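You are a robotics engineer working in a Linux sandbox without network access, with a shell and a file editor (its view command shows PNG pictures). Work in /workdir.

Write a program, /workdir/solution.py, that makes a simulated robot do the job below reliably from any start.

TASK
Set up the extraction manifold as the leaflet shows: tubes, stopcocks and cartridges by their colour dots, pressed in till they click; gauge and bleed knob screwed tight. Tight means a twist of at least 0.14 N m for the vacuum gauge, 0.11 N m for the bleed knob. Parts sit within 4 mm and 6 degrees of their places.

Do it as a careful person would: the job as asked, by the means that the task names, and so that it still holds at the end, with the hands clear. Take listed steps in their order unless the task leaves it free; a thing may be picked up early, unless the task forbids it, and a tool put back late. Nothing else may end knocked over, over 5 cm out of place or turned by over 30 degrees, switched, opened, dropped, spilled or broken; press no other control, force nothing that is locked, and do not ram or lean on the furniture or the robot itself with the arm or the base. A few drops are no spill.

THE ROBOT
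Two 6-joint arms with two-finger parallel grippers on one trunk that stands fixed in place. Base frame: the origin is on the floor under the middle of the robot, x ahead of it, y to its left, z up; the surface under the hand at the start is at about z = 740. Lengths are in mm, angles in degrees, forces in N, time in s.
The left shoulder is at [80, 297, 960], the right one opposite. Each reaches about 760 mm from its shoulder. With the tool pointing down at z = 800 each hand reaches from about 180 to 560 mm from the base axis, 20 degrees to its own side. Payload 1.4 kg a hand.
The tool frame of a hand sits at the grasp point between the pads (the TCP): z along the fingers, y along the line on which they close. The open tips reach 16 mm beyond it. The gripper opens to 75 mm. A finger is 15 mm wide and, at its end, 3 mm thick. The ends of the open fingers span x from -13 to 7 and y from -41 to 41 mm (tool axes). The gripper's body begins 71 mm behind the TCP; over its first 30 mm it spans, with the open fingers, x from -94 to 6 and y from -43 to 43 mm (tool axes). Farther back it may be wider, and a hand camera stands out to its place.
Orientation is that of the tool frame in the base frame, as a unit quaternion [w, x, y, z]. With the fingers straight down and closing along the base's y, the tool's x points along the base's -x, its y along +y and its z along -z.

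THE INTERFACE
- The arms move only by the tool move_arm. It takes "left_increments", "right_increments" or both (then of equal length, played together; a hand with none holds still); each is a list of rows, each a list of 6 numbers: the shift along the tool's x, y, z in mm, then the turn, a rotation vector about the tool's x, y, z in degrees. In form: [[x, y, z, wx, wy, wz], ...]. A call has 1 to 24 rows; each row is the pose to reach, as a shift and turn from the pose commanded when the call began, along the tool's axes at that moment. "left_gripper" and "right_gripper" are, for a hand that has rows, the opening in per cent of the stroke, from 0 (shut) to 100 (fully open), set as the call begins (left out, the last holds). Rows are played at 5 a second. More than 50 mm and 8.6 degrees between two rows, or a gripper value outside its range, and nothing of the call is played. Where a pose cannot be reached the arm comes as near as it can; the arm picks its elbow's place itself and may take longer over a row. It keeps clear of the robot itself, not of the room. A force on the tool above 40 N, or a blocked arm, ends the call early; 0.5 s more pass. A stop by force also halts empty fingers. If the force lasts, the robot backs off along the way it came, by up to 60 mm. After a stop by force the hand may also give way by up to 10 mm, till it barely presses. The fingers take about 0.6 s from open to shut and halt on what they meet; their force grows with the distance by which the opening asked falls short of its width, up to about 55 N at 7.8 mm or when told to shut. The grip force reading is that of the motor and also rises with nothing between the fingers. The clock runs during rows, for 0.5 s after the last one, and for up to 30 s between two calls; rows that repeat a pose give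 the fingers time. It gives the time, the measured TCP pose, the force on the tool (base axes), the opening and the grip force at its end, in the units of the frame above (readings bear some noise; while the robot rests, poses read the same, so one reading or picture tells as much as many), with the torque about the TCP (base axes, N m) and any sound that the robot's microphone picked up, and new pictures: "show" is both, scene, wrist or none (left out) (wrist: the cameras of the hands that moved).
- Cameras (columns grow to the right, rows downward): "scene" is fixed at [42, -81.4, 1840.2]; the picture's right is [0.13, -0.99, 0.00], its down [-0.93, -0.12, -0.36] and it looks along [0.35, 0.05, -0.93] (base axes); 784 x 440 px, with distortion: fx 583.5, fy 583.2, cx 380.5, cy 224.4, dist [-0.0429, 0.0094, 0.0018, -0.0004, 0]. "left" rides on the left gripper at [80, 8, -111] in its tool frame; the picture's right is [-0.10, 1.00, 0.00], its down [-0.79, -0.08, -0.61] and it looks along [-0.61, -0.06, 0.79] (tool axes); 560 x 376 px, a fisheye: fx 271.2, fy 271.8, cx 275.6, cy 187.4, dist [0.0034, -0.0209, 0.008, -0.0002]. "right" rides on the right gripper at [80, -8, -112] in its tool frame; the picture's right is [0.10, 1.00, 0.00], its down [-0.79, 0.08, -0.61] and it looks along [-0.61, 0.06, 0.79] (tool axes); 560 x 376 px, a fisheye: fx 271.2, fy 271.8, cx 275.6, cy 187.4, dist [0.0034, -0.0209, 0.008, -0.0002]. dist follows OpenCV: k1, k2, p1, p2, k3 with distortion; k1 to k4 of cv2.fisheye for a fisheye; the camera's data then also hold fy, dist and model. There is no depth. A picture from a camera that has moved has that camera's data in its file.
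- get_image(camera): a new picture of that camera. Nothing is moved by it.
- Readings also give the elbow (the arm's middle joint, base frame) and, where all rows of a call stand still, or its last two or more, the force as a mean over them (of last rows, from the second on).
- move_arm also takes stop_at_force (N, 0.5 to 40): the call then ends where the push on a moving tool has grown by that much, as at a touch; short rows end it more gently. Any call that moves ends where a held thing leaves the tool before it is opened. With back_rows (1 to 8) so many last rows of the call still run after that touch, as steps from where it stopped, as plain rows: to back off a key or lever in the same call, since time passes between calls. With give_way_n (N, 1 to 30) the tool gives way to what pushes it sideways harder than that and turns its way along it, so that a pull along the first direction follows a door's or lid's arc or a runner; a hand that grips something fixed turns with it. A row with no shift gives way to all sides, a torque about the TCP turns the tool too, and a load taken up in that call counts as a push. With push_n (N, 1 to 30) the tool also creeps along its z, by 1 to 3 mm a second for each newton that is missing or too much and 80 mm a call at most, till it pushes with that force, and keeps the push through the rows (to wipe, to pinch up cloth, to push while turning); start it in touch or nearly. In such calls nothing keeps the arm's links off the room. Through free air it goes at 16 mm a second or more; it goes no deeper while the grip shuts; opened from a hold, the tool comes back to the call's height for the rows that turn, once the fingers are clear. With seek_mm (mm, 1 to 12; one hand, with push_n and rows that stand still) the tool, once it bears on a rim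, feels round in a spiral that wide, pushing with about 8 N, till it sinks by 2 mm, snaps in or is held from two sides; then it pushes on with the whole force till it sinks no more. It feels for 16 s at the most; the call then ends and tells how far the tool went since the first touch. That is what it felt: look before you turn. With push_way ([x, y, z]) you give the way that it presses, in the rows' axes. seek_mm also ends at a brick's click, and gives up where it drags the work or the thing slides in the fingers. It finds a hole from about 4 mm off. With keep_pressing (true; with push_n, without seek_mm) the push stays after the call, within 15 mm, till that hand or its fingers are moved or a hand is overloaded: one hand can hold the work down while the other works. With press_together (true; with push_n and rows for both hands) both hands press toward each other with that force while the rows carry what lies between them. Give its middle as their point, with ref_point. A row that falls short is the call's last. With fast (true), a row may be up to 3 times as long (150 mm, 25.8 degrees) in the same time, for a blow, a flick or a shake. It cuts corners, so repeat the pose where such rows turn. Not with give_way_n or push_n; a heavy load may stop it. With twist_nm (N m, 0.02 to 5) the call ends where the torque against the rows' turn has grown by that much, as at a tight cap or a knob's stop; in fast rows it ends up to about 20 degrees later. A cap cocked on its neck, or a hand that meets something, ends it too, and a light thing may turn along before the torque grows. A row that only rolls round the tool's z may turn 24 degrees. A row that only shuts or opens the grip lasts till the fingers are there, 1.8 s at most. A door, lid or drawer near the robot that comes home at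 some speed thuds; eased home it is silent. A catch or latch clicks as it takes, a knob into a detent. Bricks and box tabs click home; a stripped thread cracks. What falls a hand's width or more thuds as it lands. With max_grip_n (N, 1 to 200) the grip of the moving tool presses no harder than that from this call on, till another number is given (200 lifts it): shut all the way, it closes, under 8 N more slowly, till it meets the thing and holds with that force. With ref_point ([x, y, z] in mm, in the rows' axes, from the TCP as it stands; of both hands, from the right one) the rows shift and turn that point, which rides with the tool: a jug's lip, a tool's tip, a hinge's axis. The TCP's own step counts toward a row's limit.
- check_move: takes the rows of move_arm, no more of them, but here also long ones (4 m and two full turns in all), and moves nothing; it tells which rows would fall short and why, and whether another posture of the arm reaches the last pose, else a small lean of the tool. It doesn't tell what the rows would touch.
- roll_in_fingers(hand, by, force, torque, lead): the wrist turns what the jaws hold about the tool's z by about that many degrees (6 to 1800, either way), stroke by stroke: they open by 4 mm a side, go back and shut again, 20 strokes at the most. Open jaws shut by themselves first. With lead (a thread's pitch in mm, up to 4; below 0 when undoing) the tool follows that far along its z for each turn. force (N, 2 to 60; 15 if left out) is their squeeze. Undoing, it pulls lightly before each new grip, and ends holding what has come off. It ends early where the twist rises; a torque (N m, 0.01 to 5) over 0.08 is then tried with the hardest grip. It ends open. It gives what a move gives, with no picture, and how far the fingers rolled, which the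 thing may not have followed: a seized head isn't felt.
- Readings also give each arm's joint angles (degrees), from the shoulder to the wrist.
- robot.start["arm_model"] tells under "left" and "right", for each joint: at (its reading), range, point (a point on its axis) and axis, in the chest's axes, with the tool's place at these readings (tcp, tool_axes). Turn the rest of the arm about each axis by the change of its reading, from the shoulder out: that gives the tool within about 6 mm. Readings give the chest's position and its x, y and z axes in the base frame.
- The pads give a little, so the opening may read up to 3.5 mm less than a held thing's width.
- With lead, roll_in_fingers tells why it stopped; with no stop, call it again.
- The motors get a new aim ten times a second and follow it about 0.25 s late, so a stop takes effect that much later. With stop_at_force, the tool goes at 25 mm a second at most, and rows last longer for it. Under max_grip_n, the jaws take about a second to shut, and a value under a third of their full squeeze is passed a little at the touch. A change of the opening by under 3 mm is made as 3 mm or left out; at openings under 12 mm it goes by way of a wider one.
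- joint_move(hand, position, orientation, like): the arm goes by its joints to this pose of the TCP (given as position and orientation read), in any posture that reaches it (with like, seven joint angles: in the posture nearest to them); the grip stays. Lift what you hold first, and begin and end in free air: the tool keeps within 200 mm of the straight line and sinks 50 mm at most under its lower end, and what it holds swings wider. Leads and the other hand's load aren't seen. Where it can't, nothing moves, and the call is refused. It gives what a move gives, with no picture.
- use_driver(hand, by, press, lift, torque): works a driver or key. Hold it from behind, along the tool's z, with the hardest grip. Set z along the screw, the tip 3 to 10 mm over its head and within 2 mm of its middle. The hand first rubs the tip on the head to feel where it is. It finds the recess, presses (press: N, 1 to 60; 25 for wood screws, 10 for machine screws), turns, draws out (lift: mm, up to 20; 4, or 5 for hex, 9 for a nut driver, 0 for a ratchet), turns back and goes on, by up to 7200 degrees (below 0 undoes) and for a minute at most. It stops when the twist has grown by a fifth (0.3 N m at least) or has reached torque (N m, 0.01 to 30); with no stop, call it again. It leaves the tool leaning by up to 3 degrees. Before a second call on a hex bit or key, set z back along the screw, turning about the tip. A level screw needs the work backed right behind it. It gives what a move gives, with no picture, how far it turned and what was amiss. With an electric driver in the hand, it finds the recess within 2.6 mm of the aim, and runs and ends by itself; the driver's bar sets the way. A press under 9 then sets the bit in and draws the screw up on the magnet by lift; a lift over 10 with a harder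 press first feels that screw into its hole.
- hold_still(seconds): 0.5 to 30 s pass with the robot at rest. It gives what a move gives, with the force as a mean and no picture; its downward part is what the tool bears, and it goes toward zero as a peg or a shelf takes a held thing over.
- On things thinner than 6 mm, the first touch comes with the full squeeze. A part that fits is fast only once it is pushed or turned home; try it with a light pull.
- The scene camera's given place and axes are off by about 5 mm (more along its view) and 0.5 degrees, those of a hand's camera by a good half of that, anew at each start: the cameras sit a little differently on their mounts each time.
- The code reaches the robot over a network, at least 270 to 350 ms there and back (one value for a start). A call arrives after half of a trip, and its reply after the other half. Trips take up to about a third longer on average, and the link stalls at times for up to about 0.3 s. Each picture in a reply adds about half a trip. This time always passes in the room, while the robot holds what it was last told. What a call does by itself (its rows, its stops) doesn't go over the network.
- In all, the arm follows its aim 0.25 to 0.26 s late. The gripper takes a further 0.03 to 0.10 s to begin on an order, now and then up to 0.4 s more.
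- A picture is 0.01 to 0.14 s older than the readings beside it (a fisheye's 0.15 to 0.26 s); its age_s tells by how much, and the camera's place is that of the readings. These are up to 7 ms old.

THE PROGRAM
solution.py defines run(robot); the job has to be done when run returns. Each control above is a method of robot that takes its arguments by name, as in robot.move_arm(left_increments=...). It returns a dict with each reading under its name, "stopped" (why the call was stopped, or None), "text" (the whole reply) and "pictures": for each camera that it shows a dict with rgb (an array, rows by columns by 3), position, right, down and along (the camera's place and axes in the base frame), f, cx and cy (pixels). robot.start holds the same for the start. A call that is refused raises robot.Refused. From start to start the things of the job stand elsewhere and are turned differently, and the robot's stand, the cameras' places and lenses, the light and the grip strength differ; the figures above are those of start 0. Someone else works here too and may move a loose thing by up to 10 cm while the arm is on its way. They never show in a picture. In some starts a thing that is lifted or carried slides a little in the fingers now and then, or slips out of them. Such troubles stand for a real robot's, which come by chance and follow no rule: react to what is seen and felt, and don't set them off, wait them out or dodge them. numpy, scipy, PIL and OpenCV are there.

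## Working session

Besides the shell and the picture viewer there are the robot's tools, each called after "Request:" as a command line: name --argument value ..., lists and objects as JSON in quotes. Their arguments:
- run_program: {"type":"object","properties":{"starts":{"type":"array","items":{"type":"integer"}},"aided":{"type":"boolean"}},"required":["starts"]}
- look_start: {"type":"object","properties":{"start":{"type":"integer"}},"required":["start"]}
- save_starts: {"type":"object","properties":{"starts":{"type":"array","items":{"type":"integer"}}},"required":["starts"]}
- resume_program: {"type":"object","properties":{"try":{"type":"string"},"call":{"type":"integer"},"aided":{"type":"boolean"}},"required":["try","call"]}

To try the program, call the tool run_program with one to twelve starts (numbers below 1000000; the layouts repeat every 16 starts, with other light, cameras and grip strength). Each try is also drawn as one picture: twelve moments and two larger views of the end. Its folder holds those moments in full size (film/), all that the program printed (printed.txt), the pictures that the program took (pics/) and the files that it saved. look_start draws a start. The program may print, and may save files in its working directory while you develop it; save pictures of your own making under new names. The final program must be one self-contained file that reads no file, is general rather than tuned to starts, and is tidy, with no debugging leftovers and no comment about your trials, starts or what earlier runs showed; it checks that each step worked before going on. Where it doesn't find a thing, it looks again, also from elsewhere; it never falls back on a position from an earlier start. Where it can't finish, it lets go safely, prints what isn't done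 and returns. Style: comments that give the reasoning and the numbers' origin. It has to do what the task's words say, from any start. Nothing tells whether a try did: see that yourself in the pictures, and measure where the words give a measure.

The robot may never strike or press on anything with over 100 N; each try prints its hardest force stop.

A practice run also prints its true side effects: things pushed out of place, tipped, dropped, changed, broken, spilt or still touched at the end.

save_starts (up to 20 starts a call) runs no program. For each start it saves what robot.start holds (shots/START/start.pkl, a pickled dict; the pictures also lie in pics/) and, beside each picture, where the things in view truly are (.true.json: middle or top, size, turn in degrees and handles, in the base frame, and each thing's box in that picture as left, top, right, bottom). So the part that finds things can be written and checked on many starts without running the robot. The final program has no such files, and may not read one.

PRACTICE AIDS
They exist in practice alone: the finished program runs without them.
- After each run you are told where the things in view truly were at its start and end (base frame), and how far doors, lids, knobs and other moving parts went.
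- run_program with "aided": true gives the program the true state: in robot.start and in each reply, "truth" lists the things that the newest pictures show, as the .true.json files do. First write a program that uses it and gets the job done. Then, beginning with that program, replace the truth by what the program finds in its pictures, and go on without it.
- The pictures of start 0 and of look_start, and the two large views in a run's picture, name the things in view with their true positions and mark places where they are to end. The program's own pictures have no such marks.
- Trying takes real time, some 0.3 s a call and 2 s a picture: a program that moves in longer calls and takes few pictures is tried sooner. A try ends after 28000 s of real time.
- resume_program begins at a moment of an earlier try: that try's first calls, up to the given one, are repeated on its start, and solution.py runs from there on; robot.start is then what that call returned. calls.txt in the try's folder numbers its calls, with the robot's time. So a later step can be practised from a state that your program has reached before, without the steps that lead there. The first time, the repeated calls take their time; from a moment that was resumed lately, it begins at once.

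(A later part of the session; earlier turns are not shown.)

```bash
cd /workdir; cat src/h_scout.py src/i_hands.py; cat dev/x6.py; cat dev/harness.py; cat dev/mk.sh
```

```text
# ---------------------------------------------------------------- finding things

# The large things, and how well each tells the camera's pose.
LANDMARKS = {'tank': 1.0, 'tray': 1.0, 'rack': 1.0, 'lid': 1.2, 'stand': 0.3, 'leaflet': 0.2}
# The merit that a thing in good view reaches and that other things taken for it do not.
CONVINCING = dict(tank=110, tray=150, rack=110, lid=140, stand=68, leaflet=52,
                  gauge=36, knob=18, cartridge=18, tube=18, stopcock=12, plug=12)
# The survey: rings round the shoulder (radius, lean) and the first joint's angles on each. At 990
# the hand is over all but the leaflet, which stands beyond the outer ring.
TOUR = ((210, 0, (-45, 5, 55)), (310, 5, (45, 15, -15, -45)), (400, 22, (-25, 5, 35)))
PARKED = np.array([-50, *TUCKED])


class Sighting:
    """A place at which a view seems to show a thing."""

    def __init__(self, view, fit, start):
        self.view, self.fit, self.start = view, fit, start
        self.share, self.count = fit.last['share'], fit.last['count']
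        self.merit = self.count * (1.6 - 0.6 / self.share)
        self.pose = nudged(start, fit.change(1))


class Scout:
    """Moves the arms through free air and keeps the world up to date from their pictures."""

    def __init__(self, robot):
        self.world = World()
        self.belief = Belief(self.world)
        self.arms = {hand: Arm(robot, hand, self.belief) for hand in HANDS}

    def offer(self, fit, edges, at, spread, screens, least):
        origin = pose(at[:3, 3])
        return fit.add(moved(inverse(origin) @ at, edges), origin, spread, screens=screens, least=least)

    def match(self, view, focus=()):
        """Fit the known things to a view and learn from it. Gives the fit and the things seen."""
        world, belief, hand = self.world, self.belief, view.arm.hand
        belief.arrive(hand, view.joints)
        picture, tool, camera = view.picture(), view.tool(), inverse(view.camera())
        fit = Fit(picture, tool, view.arm.mount, 1.3 * belief.spread(hand, view.joints))
        screens = world.screens(more=view.load.solids(tool @ view.hold, False) if view.load else ())
        shown = {}
        for thing in world.placed():
            points = apply(camera @ thing.pose, thing.edges[:, POINT])
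            if thing.seat is None and (thing in focus or thing.kind not in RESTS):
                shown[thing] = (picture.shows(points) & (np.linalg.norm(points, axis=1) < 600)).mean()
        seen = {}
        # Large things in full view come first: they are hard to mistake, and narrow the search.
        for thing in sorted(shown, key=lambda t: -shown[t] * LANDMARKS.get(t.kind, 0)):
            if shown[thing] > 0.2:
                belief.loosen(thing, np.array([0.2, 0.2, 0, 0, 0, 0.1]) * (thing is not world.tank))
                spread = 1.3 * belief.spread(thing) + (0.4, 0.4, 0.2, 0.1, 0.1, 0.3)
                number = self.offer(fit, world.edges(thing, focus), thing.pose, spread, screens, 0.55)
                if number:
                    seen[thing] = number
        if seen:
            belief.learn(hand, view.joints, fit, seen)
        if view.load:
            # Between flat pads a thing can only slide along them and swing about the closing line.
            pads = pose((0, 0, 8))
            number = fit.add(moved(inverse(pads) @ view.arm.grasp, view.load.edges), pads, (1.2, 0.5, 1.2, 1, 2, 1),
                             held=True, screens=screens, gap=view.gap)
            if number:
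                seen[view.load] = number
                view.arm.hold = fit.pose(number) @ inverse(pads) @ view.arm.grasp
        return fit, seen

    def scan(self, view, thing, area=AREA):
        """Search a view for a thing that rests on the bench. Gives sightings, the best first."""
        world, picture, camera = self.world, view.picture(), view.camera()
        without = [thing] + world.riders(thing)
        taken = Solids([s for t in world.placed(without) for s in t.solids(clear=t is not world.tank)])
        edges, found = world.edges(thing), []
        # What the camera's pose may be off by shows as a thing that floats or leans.
        doubt = self.belief.spread(view.arm.hand, view.joints)
        spread = [4, 4, 2 + doubt[:3].max(), *[0.5 + doubt[3:].max()] * 2, 8 if thing.kind in RESTS else 2.5]
        for rest in RESTS.get(thing.kind, [pose()]):
            if thing.kind in RESTS:
                headings = [0] if abs(rest[2, 2]) > 0.9 else range(0, 360, 9)
            else:
                headings = range(-135, -45, 2) if thing is world.leaflet else range(0, 360, 4)
            for T in candidates(picture, camera, edges, thing.marks(), rest, area, taken, headings):
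                fit = Fit(picture, view.tool(), view.arm.mount, [0.1] * 3 + [0.01] * 3)
                if self.offer(fit, edges, T @ rest, spread, world.screens(without, thing.solids(T @ rest, False)), 0.45):
                    found.append(Sighting(view, fit, T @ rest))
        return sorted(found, key=lambda sighting: -sighting.merit)

    def accept(self, thing, sighting):
        view = sighting.view
        thing.seat = thing.holder = None
        self.world.put(thing, sighting.start)
        self.belief.loosen(thing, (40, 40, 0.3, 0.1, 0.1, 10), kept=0)
        self.belief.arrive(view.arm.hand, view.joints)
        self.belief.learn(view.arm.hand, view.joints, sighting.fit, {thing: 1})

    def obstacles(self, without=()):
        return Solids(FURNITURE + [s for t in self.world.placed(without) for s in t.solids()])

    def travel(self, arm, end, opening=None):
        """Move an arm to a posture or a pose, after the other one has got out of the way."""
        for other in self.arms.values():
            if other is not arm and np.abs(other.joints - PARKED).max() > 10 and end is not PARKED:
                self.travel(other, PARKED)
        end = posture(arm.hand, end) if end.ndim == 2 else end
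        load = skin(arm.load.solids(arm.hold)) if arm.load else None
        way = find_way(arm.hand, posture(arm.hand, arm.place()), end, arm.gap, load, self.obstacles(), opening)
        for k, joints in enumerate(way[1:], 2):
            arm.swing(joints, opening=opening if k == len(way) else None)

    def tour(self, move):
        """Pictures of the whole bench from both hands."""
        views = []
        for arm in (self.arms['right'], self.arms['left']):
            for radius, lean, swings in TOUR:
                for swing in swings:
                    joints = posture(arm.hand, tool_pose(shoulder(arm.hand) + (radius, 0, 30), 0, lean))
                    move(arm, np.r_[swing, joints[1:]], opening=STROKE)
                    views.append(arm.view())
            move(arm, PARKED)
        return views

    def look_at(self, point, skip=0):
        """Point a hand at a spot from close by; `skip` passes over the views that were best."""
        options, solids, screens = [], self.obstacles(), self.world.screens()
        glass = Solids(self.world.tank.solids() if self.world.tank.pose is not None else [])
        for hand, aside, lean, distance in itertools.product(HANDS, range(-90, 91, 30), (0, 20, 40), (100, 150, 220)):
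            T = tool_pose(point, heading(point - shoulder(hand)) + aside, lean) @ pose((0, 0, -distance))
            joints, eye = posture(hand, T), apply(T, self.arms[hand].mount[:3, 3])
            if leeway(joints).min() > 5 and clearance(hand, joints, STROKE, solids) > 20:
                hidden = [screened(point[None], eye, some, 0, 25)[0] for some in (screens, glass)]
                options.append((strain(joints) + distance / 25 + abs(lean - 25) / 15 + 20 * hidden[0] + 3 * hidden[1], hand, T))
        chosen = []
        for _, hand, T in sorted(options, key=lambda option: option[0]):
            if all(apart(T, other)[1] > 45 for _, other in chosen):
                chosen.append((hand, T))
        if not chosen:
            raise Trouble('no hand can look there')
        hand, T = chosen[skip % len(chosen)]
        self.travel(self.arms[hand], T, STROKE)
        return self.arms[hand].view()

    def inspect(self, thing, point, radius, tries=2):
        """Look for a thing round a spot from close by, and take it into the world if it is there."""
        area = [(max(middle - radius, low), min(middle + radius, high)) for middle, (low, high) in zip(point, AREA)]
        for skip in range(tries):
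            view = self.look_at(np.array([*point[:2], BENCH + 20]), skip)
            self.match(view)
            sightings = self.scan(view, thing, area)
            if sightings and sightings[0].merit >= CONVINCING[thing.kind]:
                self.accept(thing, sightings[0])
                self.match(view, [thing])
                return True
        return False

    def search(self, thing, views):
        """Find a thing in the views of a tour: whatever looks like it gets a closer look."""
        doubtful, tried = [], []

        def holds(sighting):
            middle = apply(sighting.pose, thing.edges[:, POINT].mean(0))
            if any(np.linalg.norm(middle - other) < 25 for other in tried):
                return False
            tried.append(middle)
            return self.inspect(thing, middle, 50 if thing.kind in RESTS else 170)

        for view in views:
            for sighting in self.scan(view, thing)[:2]:
                if sighting.merit >= 0.8 * CONVINCING[thing.kind] and sighting.share > 0.75 and holds(sighting):
                    return
                doubtful.append(sighting)
        if not any(holds(sighting) for sighting in sorted(doubtful, key=lambda s: -s.merit)[:8]):
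            raise Trouble(f'the {thing.name} is not to be seen')

    def read_tray(self, views):
        """Tell by their bands' colours which parts stand in which holes of the tray."""
        world = self.world
        holes = [(kind, world.tray.pose @ pose((x, y, z))) for kind, (y, z, _) in TRAY_ROWS.items() for x in TRAY_X]
        screens = world.screens(more=[s for kind, T in holes for s in Thing(kind).solids(T)])
        votes, counts = np.zeros((len(holes), len(COLOURS))), np.full(len(holes), 1e-6)
        for view in views:
            picture, camera = view.picture(), view.camera()
            for k, (kind, T) in enumerate(holes):
                radius, low, high = BANDS[kind]
                toward = heading(camera[:3, 3] - T[:3, 3])
                band = np.array([T[:3, 3] + turn(2, toward + side) @ (radius, 0, z)
                                 for side in (-35, 0, 35) for z in np.linspace(low + 2, high - 2, 4)])
                seen = apply(inverse(camera), band[~screened(band, camera[:3, 3], screens)])
                seen = seen[picture.shows(seen) & (np.linalg.norm(seen, axis=1) < 450)]
                votes[k] += [picture.is_colour(picture.project(seen), colour).sum() for colour in COLOURS]
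                counts[k] += len(seen)
        shares = votes / counts[:, None]
        for row, kind in enumerate(TRAY_ROWS):
            table = shares[6 * row:6 * row + 6].T
            for part, colour, hole in zip(world.parts[kind], *linear_sum_assignment(-table)):
                part.paint(COLOURS[colour])
                if table[colour, hole] > 0.3:
                    part.pose, part.seat = holes[6 * row + hole][1], world.tray
        world.plug.pose, world.plug.seat = holes[12 + shares[12:].max(1).argmin()][1], world.tray
        world.stocked = True

    def survey(self):
        world = self.world
        self.arms['left'].swing(PARKED)
        views = self.tour(lambda arm, joints, **options: arm.swing(joints, **options))
        for arm in self.arms.values():
            arm.calibrate([view for view in views if view.arm is arm])
        large, best = [getattr(world, kind) for kind in LANDMARKS], {}
        for view in views:
            self.match(view)
            for thing in large:
                for sighting in self.scan(view, thing)[:1] if thing.pose is None else ():
                    if sighting.merit >= CONVINCING[thing.kind] and sighting.share > 0.8:
                        self.accept(thing, sighting)
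                    elif thing not in best or sighting.merit > best[thing].merit:
                        best[thing] = sighting
        if world.leaflet.pose is None and world.leaflet in best:
            self.accept(world.leaflet, best[world.leaflet])
        for view in views:
            self.match(view)
        for thing in large:
            if thing.pose is None:
                self.search(thing, views)
        close = self.look_at(apply(world.tray.pose, (0, -10, 100)))
        self.match(close)
        self.read_tray(views + [close])
        for thing in world.things:
            if thing.pose is None:
                self.search(thing, views)
# ---------------------------------------------------------------- taking and placing

class Handler(Scout):
    """Takes things and puts them down, each time aiming from a picture taken just before."""

    def take(self, arm, site, grip):
        thing, opening = site.thing, grip.span + 2 * site.slack
        self.travel(arm, raised(thing.pose @ grip.frame, site.lift), opening)
        self.match(arm.view(), [thing])
        arm.line(raised(thing.pose @ grip.frame, 18), 6)
        arm.line(thing.pose @ grip.frame, 4, stop_at_force=10)
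        arm.grasp = squared(inverse(arm.place()) @ thing.pose, grip)
        arm.grip(0, max_grip_n=200)
        arm.load, arm.hold, thing.holder, thing.seat = thing, arm.grasp, arm, None
        arm.line(raised(arm.place(), site.lift))

    def put(self, arm, site, spin):
        def at(height):
            return raised(site.place() @ spin, height) @ inverse(arm.hold)

        self.travel(arm, at(site.lift))
        self.match(arm.view())
        arm.line(at(site.depth + 8), 3)
        self.match(arm.view())
        arm.line(at(site.depth + 4.5), 2)
        arm.line(at(site.depth + 2), 2)
        arm.line(at(-4), 2 if site.depth < 30 else 4, stop_at_force=6)

    def offset(self, arm, goal):
        """How far the thing in the hand is off its goal, in the goal's axes."""
        return to_row(inverse(goal) @ arm.place() @ arm.hold)

    def shift(self, arm, way, count=1, **options):
        step = arm.read[:3, :3].T @ way
        return arm.play([np.r_[step * (k + 1) / count, 0, 0, 0] for k in range(count)], **options)

    def release(self, arm, opening, lift):
        thing = arm.load
        self.world.put(thing, arm.place() @ arm.hold)
        arm.grip(opening)
        arm.load = thing.holder = None
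        arm.line(raised(arm.place(), lift))


def squared(hold, grip):
    """The pads bring a thing into the middle and square it to themselves; the rest stays."""
    row = to_row(hold @ grip.frame)
    return from_row(row * (1, 0, 1, 0, 1, 0)) @ inverse(grip.frame)
def step(job,t,seat,local,depth,press=0,s1=5,s2=2.5):
    w=job.world; a=Site(w,t,None,t.pose,26 if t.kind in('tube','cartridge') and t.seat else 8,s1); b=Site(w,t,seat,local,depth,s2); way=transfer(a,b)
    say('STEP',t.name,way and (way[1],way[2].key,way[2].azimuth,way[3].azimuth))
    if not way: return
    _,h,g1,g2=way; arm=job.arms[h]; spin=g2.frame@inverse(g1.frame)
    job.take(arm,a,g1); job.put(arm,b,spin); say('off',job.offset(arm,b.place()@spin)); job.match(arm.view()); checkpoint(job)
    if press:
        aim=arm.aim
        if job.shift(arm,-14*EZ,20,stop_at_force=press): arm.play([to_row(inverse(arm.aim)@raised(arm.read,0))])
        say('off',job.offset(arm,b.place()@spin)); job.match(arm.view()); say('off',job.offset(arm,b.place()@spin))
    job.release(arm,g2.span+2*s2,b.lift if t.kind!='rack' else 50)
    if t.kind in('rack','lid'):
        w.put(t,b.place()); job.belief.loosen(t,(1,1,1,.1,.1,.3),0)
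    else: t.pose=b.place()@spin; t.seat=seat
    job.match(arm.view()); checkpoint(job)
def run(robot):
    robot,job=begin(robot,('017',153)); w=job.world
    try:
        a=job.arms['right']; a.aim=a.read
        step(job,w.lid,w.tank,pose((0,0,102)),20,0,8,5); say(to_row(inverse(w.tank.pose)@w.lid.pose))
        for t in w.parts['stopcock'][:3]: step(job,t,w.lid,pose((PORTS[t.colour],0,34)),8,28,4,2.5)
        step(job,w.plug,w.lid,pose((90,0,34)),8,28,4,2.5)
    except Exception: traceback.print_exc(file=sys.stdout)


# ================================================================ development only
import pickle, time, sys, re, os, traceback, glob
np.set_printoptions(precision=1,suppress=True,linewidth=220)
class Log:
    def __init__(s,r,n=0):
        s.r=r; s.start=r.start; s.Refused=r.Refused; s.f=open('log.pkl','wb'); s.n=n; s.put('start',{},r.start); s.truth={}
    def put(s,name,kw,out):
        o=out
        if isinstance(out,dict):
            o=dict(out)
            if 'pictures' in o: o['pictures']={c:{k:(cv2.imencode('.png',v)[1].tobytes() if k=='rgb' else v) for k,v in p.items()} for c,p in o['pictures'].items()}
        pickle.dump((s.n,name,kw,o),s.f); s.f.flush(); s.n+=1
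    def __getattr__(s,name):
        def call(**kw):
            try: out=getattr(s.r,name)(**kw)
            except s.r.Refused as e:
                s.put(name,kw,{'refused':str(e)}); raise
            s.put(name,kw,out); s.last=out
            for t in out.get('truth') or []: s.truth[t['name']]=t
            return out
        return call
LOG=None; T0=time.time(); OUT=None
def say(*a):
    print(f'[{LOG.n-1} {time.time()-T0:.0f}s]',*a,file=OUT,flush=True)
def drawfit(fit,sc=2):
    p=fit.picture; im=cv2.resize(p.rgb,None,fx=sc,fy=sc,interpolation=cv2.INTER_CUBIC)
    for k,it in enumerate(fit.items,1):
        for u in p.project(apply(fit.view(k),fit.visible(k)[:,POINT])): cv2.circle(im,tuple(np.round(((u+.5)*sc-.5)*4).astype(int)),4,(0,255,0) if it['held'] else (255,0,255),-1,cv2.LINE_AA,2)
    return im
_match=Scout.match
def match(self,view,*a,**k):
    before=view.tool(); sp=self.belief.spread(view.arm.hand,view.joints)
    fit,seen=_match(self,view,*a,**k)
    say('look',view.arm.hand[0],'d',to_row(inverse(before)@view.tool()),' '.join(f"{t.name.replace(' ','_')}:{fit.items[n-1]['count']}/{fit.items[n-1]['share']*100:.0f}" for t,n in seen.items()),*(['HELD',fit.change(seen[view.load])] if view.load in seen else ['HELD?',fit.last['count'],round(fit.last['share'],2)] if view.load else []))
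    if view.n==LOG.n-1: cv2.imwrite(f'f{view.n:04d}.jpg',drawfit(fit)[::-1,::-1,::-1],[1,85])
    return fit,seen
Scout.match=match
_vi=View.__init__
def vi(self,*a): _vi(self,*a); self.n=LOG.n-1
View.__init__=vi
_accept=Scout.accept
def accept(self,thing,s):
    _accept(self,thing,s); say('found',thing.name,'in',s.view.n,s.count,round(s.share,2),thing.pose[:3,3],thing.pose[:3,2],round(heading(thing.pose[:,0]),1))
Scout.accept=accept
_scan=Scout.scan
def scan(self,view,thing,*a):
    r=_scan(self,view,thing,*a)
    if r and (a or thing.kind in RESTS): say('scan',thing.name,view.n,' '.join(f'{s.merit:.0f}/{s.share*100:.0f}@{s.pose[0,3]:.0f},{s.pose[1,3]:.0f}^{s.pose[2,2]:.0f}' for s in r[:3]))
    return r
Scout.scan=scan
_play=Arm.play
def play(self,rows,opening=None,**o):
    r0=self.read; a0=self.aim; ok=_play(self,rows,opening,**o); want=a0@from_row(np.array(rows[-1],float))
    extra=[l[:150] for l in self.text.split('\n') if not re.match(r'(left|right)_|time|chest|stops so|(left|right) joints allow|truth',l)]
    say(self.hand[0],len(rows),'d',self.read[:3,3]-r0[:3,3],'err',self.read[:3,3]-want[:3,3],round(apart(self.read,want)[1],1),'at',self.place()[:3,3],'F',self.force,'T',np.round(self.torque*100).astype(int),'gap',self.gap,{**o,**({} if opening is None else {'open':round(float(opening),1)})} or '',*extra)
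    return ok
Arm.play=play
class Pk(pickle.Pickler):
    def persistent_id(s,o):
        if isinstance(o,Log): return 'LOG'
        if isinstance(o,type) and globals().get(o.__name__) is o and o.__module__==Scout.__module__: return o.__name__
class Un(pickle.Unpickler):
    def persistent_load(s,n): return LOG if n=='LOG' else globals()[n]
def checkpoint(job,tag=''):
    with open(f's{LOG.n-1:04d}.pkl','wb') as f: Pk(f).dump(job)
    say('CHECKPOINT',tag)
def begin(robot,resume=None):
    global LOG,OUT
    OUT=open('trace.txt','w')
    if resume and robot.start['time']>0:
        LOG=Log(robot,resume[1]); job=Un(open(glob.glob(f'/workdir/runs/{resume[0]}*/s{resume[1]:04d}.pkl')[0],'rb')).load()
        for a in job.arms.values():
            if not hasattr(a,'aim'): a.aim=a.read
        for t in job.world.things: t.paint(t.colour)
        return LOG,job
    LOG=Log(robot); return LOG,None
#!/bin/bash
cd /workdir; cat src/*.py dev/harness.py dev/$1 > solution.py; python -m py_compile solution.py && rm -rf __pycache__
```

```bash
cd /workdir; cat dev/t10.py; cat dev/t19.py; cat dev/rp.py; cat dev/lib.py; ls dev runs shots
```

```text
from t6 import *
def full(s):
    w=layout(s); L=pickle.load(open(f'full{s}.pkl','rb'))
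    for t in w.things:
        if L[t.name] is not None: t.pose=L[t.name]
    if s==15: w.leaflet.pose=w.tank.pose@pose((-30,180,0)); w.stand.pose=w.tank.pose@pose((130,-190,0)); w.knob.pose=pose((220,-236,740)); w.gauge.pose=pose((230,-100,740))
    if s==6: w.gauge.pose=spun(2,180,(227,-392,740))@RESTS['gauge'][1]
    if s in(8,12): w.knob.pose=w.knob.pose@RESTS['knob'][2]
    if s==7: w.parts['cartridge'][0].pose=pose((400,380,740))@RESTS['cartridge'][0]
    return w
def desc(way,a,b):
    if way is None: return '--'
    c,h,g1,g2=way; T1=a.at@g1.frame; T2=b.at@g2.frame
    return f'{h[0]}{c:.0f}{list(g1.key)}az{heading(-T1[:,0]+T1[:,2]*0):.0f}/{heading(-T2[:,0]):.0f} r{a.room(h,g1):.1f}/{b.room(h,g2):.1f}'.replace(' ','',len(g1.key)-1)
if __name__=='__main__':
  for s in map(int,sys.argv[1:]):
    w=full(s); T=w.tank.pose; t0=time.time(); out=[]
    def go(t,at,l1,l2,s1=5,s2=2.5):
        a=Site(w,t,t.pose,l1,s1); b=Site(w,t,at,l2,s2); way=transfer(a,b,enough=3)
        if way: out.append(t.name[:3]+':'+way[1][0]+str(way[2].key[0 if t.kind not in('rack','lid') else 1]))
        else:
            f=lambda S:''.join(h[0] for h in HANDS if any(S.best(h,k) for k in S.reachable(h)))
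            out.append(t.name[:3]+':X('+f(a)+'>'+f(b)+')')
        t.seat=None; t.pose=at
    for t in (w.gauge,w.knob): go(t,T@pose((*VALVE_HOLES[t.kind],BLOCK_TOP-9)),30,25,8)
    go(w.rack,T@pose((0,0,7)),30,125); out.append('|')
    by=lambda k:sorted(w.parts[k],key=lambda t:-PORTS[t.colour])
    for t in by('tube'): go(t,w.rack.pose@pose((PORTS[t.colour],0,4)),35,60,4,2)
    out.append('|'); go(w.lid,T@pose((0,0,102)),30,35); out.append('|')
    for t in by('stopcock'): go(t,w.lid.pose@pose((PORTS[t.colour],0,34)),25,25)
    go(w.plug,w.lid.pose@pose((90,0,34)),25,25); out.append('|')
    for t in by('cartridge'): go(t,w.lid.pose@pose((PORTS[t.colour],0,61)),35,30,3,2)
    print(s,' '.join(out),round(time.time()-t0),flush=True)
from rp import *
import sys
def held(run,n,sc=6,box=(250,300,105,175)):
    job=state(run,n); w=job.world
    for t in w.things: t.paint(t.colour)
    V=views(job,run); v=V[n]; v.load,v.hold=v.arm.load,v.arm.hold
    fit,seen=job.match(v); print(n,fit.last['count'],round(fit.last['share'],2),fit.change(seen[v.load]).round(1) if v.load in seen else None)
    im=drawfit(fit,sc); c=(fit.picture.project(apply(inverse(v.arm.mount),(0,0,12)))*sc).astype(int)
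    return np.ascontiguousarray(im[max(0,c[1]-55*sc):c[1]+45*sc,c[0]-28*sc:c[0]+28*sc][::-1,::-1,::-1])
if __name__=='__main__':
    ims=[held(*(lambda r,n:(r,int(n)))(*a.split(':'))) for a in sys.argv[1:]]
    h=min(i.shape[0] for i in ims); cv2.imwrite('/workdir/v/a.png',np.hstack([i[:h] for i in ims]))
# offline: load a checkpoint and logged pictures
from lib import *
import io
class Un(pickle.Unpickler):
    def persistent_load(s,n): return None if n=='LOG' else globals()[n]
def state(run,n): return Un(open(glob.glob(f'/workdir/runs/{run}*/s{n:04d}.pkl')[0],'rb')).load()
def views(job,run):
    out={}
    for i,c,p,r,_ in pics(run+'*'):
        if c!='scene':
            job.arms[c].gap=r[c+'_finger_gap']; out[i]=View(job.arms[c],p)
    return out
import glob
for f in sorted(glob.glob('/workdir/src/*.py')): exec(compile(open(f).read(),f,'exec'))
import tl, pickle
from tl import load, pics, montage, survey, truth0, rundir
def tcp(r,hand): return pose(r[hand+'_position'],Rotation.from_quat(np.roll(r[hand+'_orientation'],-1)).as_matrix())
def drawfit(fit,sc=2,im=None):
    p=fit.picture
    if im is None:
        im=p.rgb.copy(); im[p.hidden>0]=im[p.hidden>0]*.6+np.array([60,0,0])
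        im=cv2.resize(im,None,fx=sc,fy=sc,interpolation=cv2.INTER_CUBIC)
    for k,it in enumerate(fit.items,1):
        e=fit.visible(k)
        for u in p.project(apply(fit.view(k),e[:,POINT])): cv2.circle(im,tuple(np.round(((u+.5)*sc-.5)*4).astype(int)),4,(255,0,255),-1,cv2.LINE_AA,2)
    return im
dev:
ba0.py
ba1.pkl
ba1.py
ba2.py
bag.py
bodyrows.pkl
cams4.pkl
ed.py
ex1.py
ex2.py
ex3.py
ex4.py
full0.pkl
full1.pkl
full10.pkl
full11.pkl
full12.pkl
full13.pkl
full14.pkl
full15.pkl
full2.pkl
full3.pkl
full4.pkl
full5.pkl
full6.pkl
full7.pkl
full8.pkl
full9.pkl
harness.py
kin.py
lay0.pkl
lay1.pkl
lay10.pkl
lay11.pkl
lay12.pkl
lay13.pkl
lay14.pkl
lay15.pkl
lay2.pkl
lay3.pkl
lay4.pkl
lay5.pkl
lay6.pkl
lay7.pkl
lay8.pkl
lay9.pkl
lib.py
logrobot.py
m1.py
m2.py
mk.sh
mo.py
o1.txt
o2.txt
obs0.pkl
obs1.pkl
rp.py
t1.py
t10.py
t11.py
t12.py
t13.py
t14.py
t15.py
t16.py
t17.py
t18.py
t19.py
t2.py
t3.py
t4.py
t5.py
t6.py
t7.py
t8.py
t9.py
tl.py
tr.sh
x1.py
x2.py
x3.py
x4.py
x5.py
x6.py

runs:
002_start1
003_start1
004_start1
005_start0
005_start2
005_start3
005_start4
005_start5
005_start6
005_start7
005_start8
006_start1
006_start10
006_start11
006_start12
006_start13
006_start14
006_start15
006_start9
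007_start2
008_start1
010_start1
011_start1
012_start1
013_start1
014_start1
015_start1
016_start1
017_start1
018_start1
019_start1

shots:
0
1
10
11
12
13
14
15
16
17
18
2
3
31
4
47
5
6
7
8
9
```

View /workdir/start0/pics/000_scene.png

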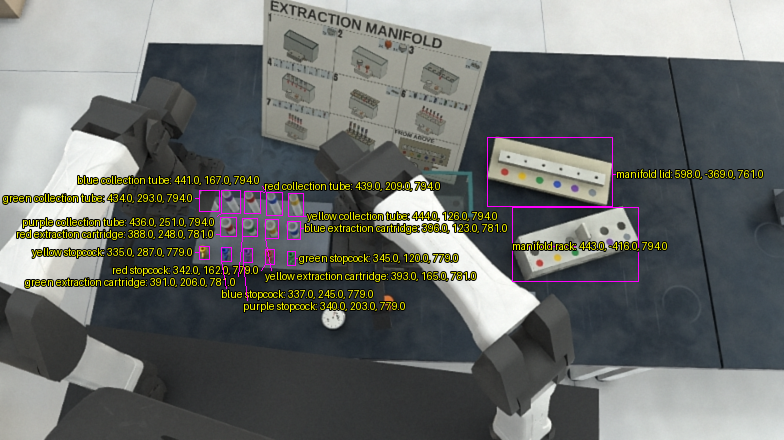

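```bash
cd /workdir; ls runs/019_start1 | head -30; ls runs/019_start1/film; cat dev/t6.py dev/tl.py dev/mo.py dev/tr.sh; cat shots/1/pics/000_scene.true.json | head -c 2500
```

```text
calls.txt
f0156.jpg
f0164.jpg
f0166.jpg
f0170.jpg
f0173.jpg
f0179.jpg
f0186.jpg
f0188.jpg
f0192.jpg
f0195.jpg
f0198.jpg
f0201.jpg
f0209.jpg
f0211.jpg
f0215.jpg
f0218.jpg
f0221.jpg
f0227.jpg
f0235.jpg
f0237.jpg
f0241.jpg
f0244.jpg
f0247.jpg
f0251.jpg
f0258.jpg
f0260.jpg
f0264.jpg
f0267.jpg
f0270.jpg
00_138s.png
01_155s.png
02_184s.png
03_207s.png
04_231s.png
05_256s.png
06_303s.png
07_339s.png
08_377s.png
09_421s.png
10_503s.png
11_537s.png
from bag import *
import time,sys
def hide_hand(p,mount,gap):
    v=inverse(mount)
    for sg in (1,-1):
        F=FINGER*(1,sg,1)+(0,sg*gap/2,0)
        p.hide(apply(v,F[F[:,2]>-31])); p.hide(apply(v,F[F[:,2]<-29]))
    p.hide(apply(v,BODY))
def layout(s):
    L=pickle.load(open(f'lay{s}.pkl','rb')); w=World(); T=truth0(s)
    for t in w.things[:8]: t.pose=L[t.name]
    if s==15: w.gauge.pose=w.knob.pose=None
    if s==6: w.gauge.pose=None
    old={}
    for t in (w.rack,w.lid):
        q=T['manifold '+t.kind]; old[t]=t.pose; t.pose=spun(2,q['yaw'],q['centre'][:2]+[740])
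    A=[];B=[]
    for kind,name,order in (('tube','collection tube','green purple red blue yellow'),('stopcock','stopcock','yellow blue purple red green'),('cartridge','extraction cartridge','purple red green yellow blue')):
        for q,x,c in zip(w.parts[kind],TRAY_X,order.split()):
            q.paint(c); q.local=pose((x,*TRAY_ROWS[kind][:2]))
            if f'{c} {name}' in T and kind=='tube': A.append(q.local[:2,3]);B.append(T[f'{c} {name}']['centre'][:2])
    A=np.array(A);B=np.array(B); a=(A-A.mean(0))@[1,1j]; b=(B-B.mean(0))@[1,1j]; yaw=np.degrees(np.angle((b*a.conj()).sum()))
    w.tray.pose=spun(2,yaw,(0,0,740)); w.tray.pose[:2,3]=B.mean(0)-w.tray.pose[:2,:2]@A.mean(0)
    lying='blue' if s in(5,10) else 'purple'
    for kind in TRAY_ROWS:
        for q in w.parts[kind]:
            if kind=='cartridge' and q.colour==lying: q.pose=L[q.name]
            else: q.pose=w.tray.pose@q.local; q.seat=w.tray
    w.plug.pose=w.tray.pose@pose((105,-48,22)); w.plug.seat=w.tray
    return w
if __name__=='__main__':
  obs=[]
  for s in map(int,sys.argv[1:]):
    w=layout(s); P=pics(survey(s)); t0=time.time()
    p=Picture([p for p in P if p[1]=='scene'][-1][2]); f=Fit(p,p.place,pose(),[4,4,7,.5,.5,.5])
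    for t in (w.lid,w.rack,w.tray): f.add(w.edges(t),t.pose,[.3,.3,0,0,0,.3],screens=w.screens())
    for t in (w.tank,w.stand,w.leaflet):
        if t.pose is not None:
            k=f.add(w.edges(t),t.pose,[10,10,0,0,0,1.5],screens=w.screens())
            if k: t.pose=f.pose(k)
    msg=''
    for i,c,pd,r,_ in P:
        if c=='scene': continue
        p=Picture(pd); T=tcp(r,c); mount=inverse(T)@p.place; hide_hand(p,mount,75)
        f=Fit(p,T,mount,[5,5,5,2.5,2.5,2.5]); th=[t for t in w.things[:6] if t.pose is not None]
        n=lambda t:p.shows(apply(inverse(p.place)@t.pose,t.edges[:,:3])).mean()
        got=''
        for t in sorted(th,key=lambda t:-n(t)*(.3 if t in(w.leaflet,w.stand) else 1)):
            if n(t)<.25: continue
            k=f.add(w.edges(t),t.pose,[.6,.6,0,0,0,.4],screens=w.screens(),least=.55); got+=t.kind[:2] if k else t.kind[:2].upper()
        sd=np.sqrt(np.diag(f.covariance))[:6]*f.spreads[0]
        msg+=' '+got
        if f.items: obs.append((s,c,np.delete(r[c+'_joint angles'],2),f.rows[0]*f.spreads[0],f.covariance[:6,:6]*np.outer(f.spreads[0],f.spreads[0])))
    print(s,msg,round(time.time()-t0))
    pickle.dump({t.name:t.pose for t in w.things},open(f'full{s}.pkl','wb'))
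  pickle.dump(obs,open(f'obs{s%2}.pkl','wb'))
import pickle, glob, sys, os
from kin import *
np.set_printoptions(precision=2,suppress=True,linewidth=200)
def rundir(n):
    return sorted(glob.glob(f'/workdir/runs/{int(n):03d}_*'))[0]
def load(n):
    out=[]
    with open(rundir(n)+'/log.pkl','rb') as f:
        while True:
            try: out.append(pickle.load(f))
            except Exception: break
    return out
def pics(n):
    """list of (call, cam, pic, last readings, truth)"""
    res=[]; last=None
    for i,name,kw,o in load(n):
        if name=='note' or not isinstance(o,dict): continue
        if 'left_position' in o: last=o
        for c,p in o.get('pictures',{}).items():
            p=dict(p); p['rgb']=cv2.imdecode(np.frombuffer(p['rgb'],np.uint8),1)
            res.append((i,c,p,last,o.get('truth')))
    return res
def montage(ims,cols,fn,scale=1,rot=False,labels=None):
    out=[]
    for k,im in enumerate(ims):
        im=np.ascontiguousarray(im[::-1,::-1] if rot else im)
        if im.ndim==2: im=np.dstack([im]*3)
        if scale!=1: im=cv2.resize(im,None,fx=scale,fy=scale,interpolation=cv2.INTER_CUBIC if scale>1 else cv2.INTER_AREA)
        im=im.copy()
        if labels: cv2.putText(im,str(labels[k]),(4,16),0,0.55,(255,255,0),2)
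        out.append(im)
    h=max(i.shape[0] for i in out); w=max(i.shape[1] for i in out)
    out=[np.pad(i,((0,h-i.shape[0]),(0,w-i.shape[1]),(0,0))) for i in out]
    while len(out)%cols: out.append(np.zeros_like(out[0]))
    cv2.imwrite('/workdir/v/'+fn+'.png',np.vstack([np.hstack(out[i:i+cols]) for i in range(0,len(out),cols)])[:,:,::-1])
def rundir(n):
    if isinstance(n,str): return sorted(glob.glob(f'/workdir/runs/{n}'))[0]
    return sorted(glob.glob(f'/workdir/runs/{int(n):03d}_*'))[0]
def survey(s): return f'00[56]_start{s}'
def truth0(s):
    import json
    T={}
    for c in ['scene','left','right']:
        for t in json.load(open(f'/workdir/shots/{s}/pics/000_{c}.true.json'))['things']: T[t['name']]=t
    return T
import sys,glob,cv2,numpy as np
# mo.py run cols scale n1 n2 ... : montage of overlay pictures (r prefix = raw)
d=sorted(glob.glob(f'/workdir/runs/{sys.argv[1]}*'))[-1]; cols=int(sys.argv[2]); crop=sys.argv[3]; ims=[]
for a in sys.argv[4:]:
    if a[0]=='r':
        im=cv2.imread(sorted(glob.glob(f'{d}/pics/{int(a[1:]):03d}_*.png'))[0]); im=cv2.resize(im[::-1,::-1] if im.shape[1]==560 else im,(1120,752),interpolation=cv2.INTER_CUBIC)
    else: im=cv2.imread(f'{d}/f{int(a):04d}.jpg')
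    im=im[260:752,280:840].copy() if crop=='c' else cv2.resize(im,None,fx=float(crop),fy=float(crop),interpolation=cv2.INTER_AREA)
    cv2.putText(im,a,(4,18),0,.6,(0,255,255),2); ims.append(im)
while len(ims)%cols: ims.append(0*ims[0])
cv2.imwrite('/workdir/v/a.png',np.vstack([np.hstack(ims[i:i+cols]) for i in range(0,len(ims),cols)]))
#!/bin/bash
# tr.sh from to [run] : lines of the newest trace
d=$(ls -d /workdir/runs/${3}* | tail -1); awk -F'[[ ]' -v a=${1:-0} -v b=${2:-99999} '$2>=a && $2<=b' $d/trace.txt | sed -e 's/ the force on the tool changed by as much.*/ TOUCH/' -e 's/  */ /g' -e 's/\[ /[/g' -e 's/ \]/]/g' -e "s/'//g" | cut -c1-${W:-260}
{"time_s": 0.0, "things": [{"name": "manifold rack", "centre": [404.0, -276.0, 794.0], "size": [218.0, 72.0, 108.0], "yaw": 4.0, "tilt": 0, "foot_top_z": [740.0, 848.0], "box": [481, 167, 528, 280]}, {"name": "manifold lid", "centre": [564.0, -378.0, 761.0], "size": [244.0, 96.0, 42.0], "yaw": -172.0, "tilt": 0, "foot_top_z": [740.0, 782.0], "box": [524, 101, 588, 215]}, {"name": "red collection tube", "centre": [377.0, 203.0, 794.0], "size": [16.0, 16.0, 100.0], "yaw": -95.0, "tilt": 0, "foot_top_z": [744.0, 844.0], "box": [247, 200, 264, 221]}, {"name": "yellow collection tube", "centre": [369.0, 119.0, 794.0], "size": [16.0, 16.0, 100.0], "yaw": -95.0, "tilt": 0, "foot_top_z": [744.0, 844.0], "box": [291, 208, 299, 227]}, {"name": "green collection tube", "centre": [385.0, 286.0, 794.0], "size": [16.0, 16.0, 100.0], "yaw": -95.0, "tilt": 0, "foot_top_z": [744.0, 844.0], "box": [203, 192, 222, 213]}, {"name": "blue collection tube", "centre": [373.0, 161.0, 794.0], "size": [16.0, 16.0, 100.0], "yaw": -95.0, "tilt": 0, "foot_top_z": [744.0, 844.0], "box": [269, 204, 284, 224]}, {"name": "purple collection tube", "centre": [381.0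, 245.0, 794.0], "size": [16.0, 16.0, 100.0], "yaw": -95.0, "tilt": 0, "foot_top_z": [744.0, 844.0], "box": [225, 196, 243, 217]}, {"name": "red stopcock", "centre": [275.0, 170.0, 779.0], "size": [12.0, 22.0, 35.0], "yaw": -95.0, "tilt": 0, "foot_top_z": [762.0, 797.0], "box": [262, 261, 270, 274]}, {"name": "red extraction cartridge", "centre": [334.0, 249.0, 781.0], "size": [21.0, 21.0, 74.0], "yaw": -95.0, "tilt": 0, "foot_top_z": [744.0, 818.0], "box": [220, 223, 236, 240]}, {"name": "yellow stopcock", "centre": [287.0, 296.0, 779.0], "size": [12.0, 22.0, 35.0], "yaw": -95.0, "tilt": 0, "foot_top_z": [762.0, 797.0], "box": [198, 248, 208, 262]}, {"name": "yellow extraction cartridge", "centre": [326.0, 166.0, 781.0], "size": [21.0, 21.0, 74.0], "yaw": -95.0, "tilt": 0, "foot_top_z": [744.0, 818.0], "box": [264, 231, 278, 247]}, {"name": "green stopcock", "centre": [271.0, 129.0, 779.0], "size": [12.0, 22.0, 35.0], "yaw": -95.0, "tilt": 0, "foot_top_z": [762.0, 797.0], "box": [283, 265, 292, 278]}, {"name": "green extraction cartridge", "centre": [330.0, 207.0, 781.0], "size": [21.0, 21.0, 74.0], "yaw": -95.0, "tilt": 0, "foot_top_z": [744.0, 818.0], "box": [242, 227, 258, 244]}, {"name": "blue stopcock", "centre": [283.0, 254.0, 779.0], "size": [12.0, 22.0, 35.0], "yaw": -95.0, "tilt": 0, "foot_top_z": [762.0, 797.0], "box": [
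```

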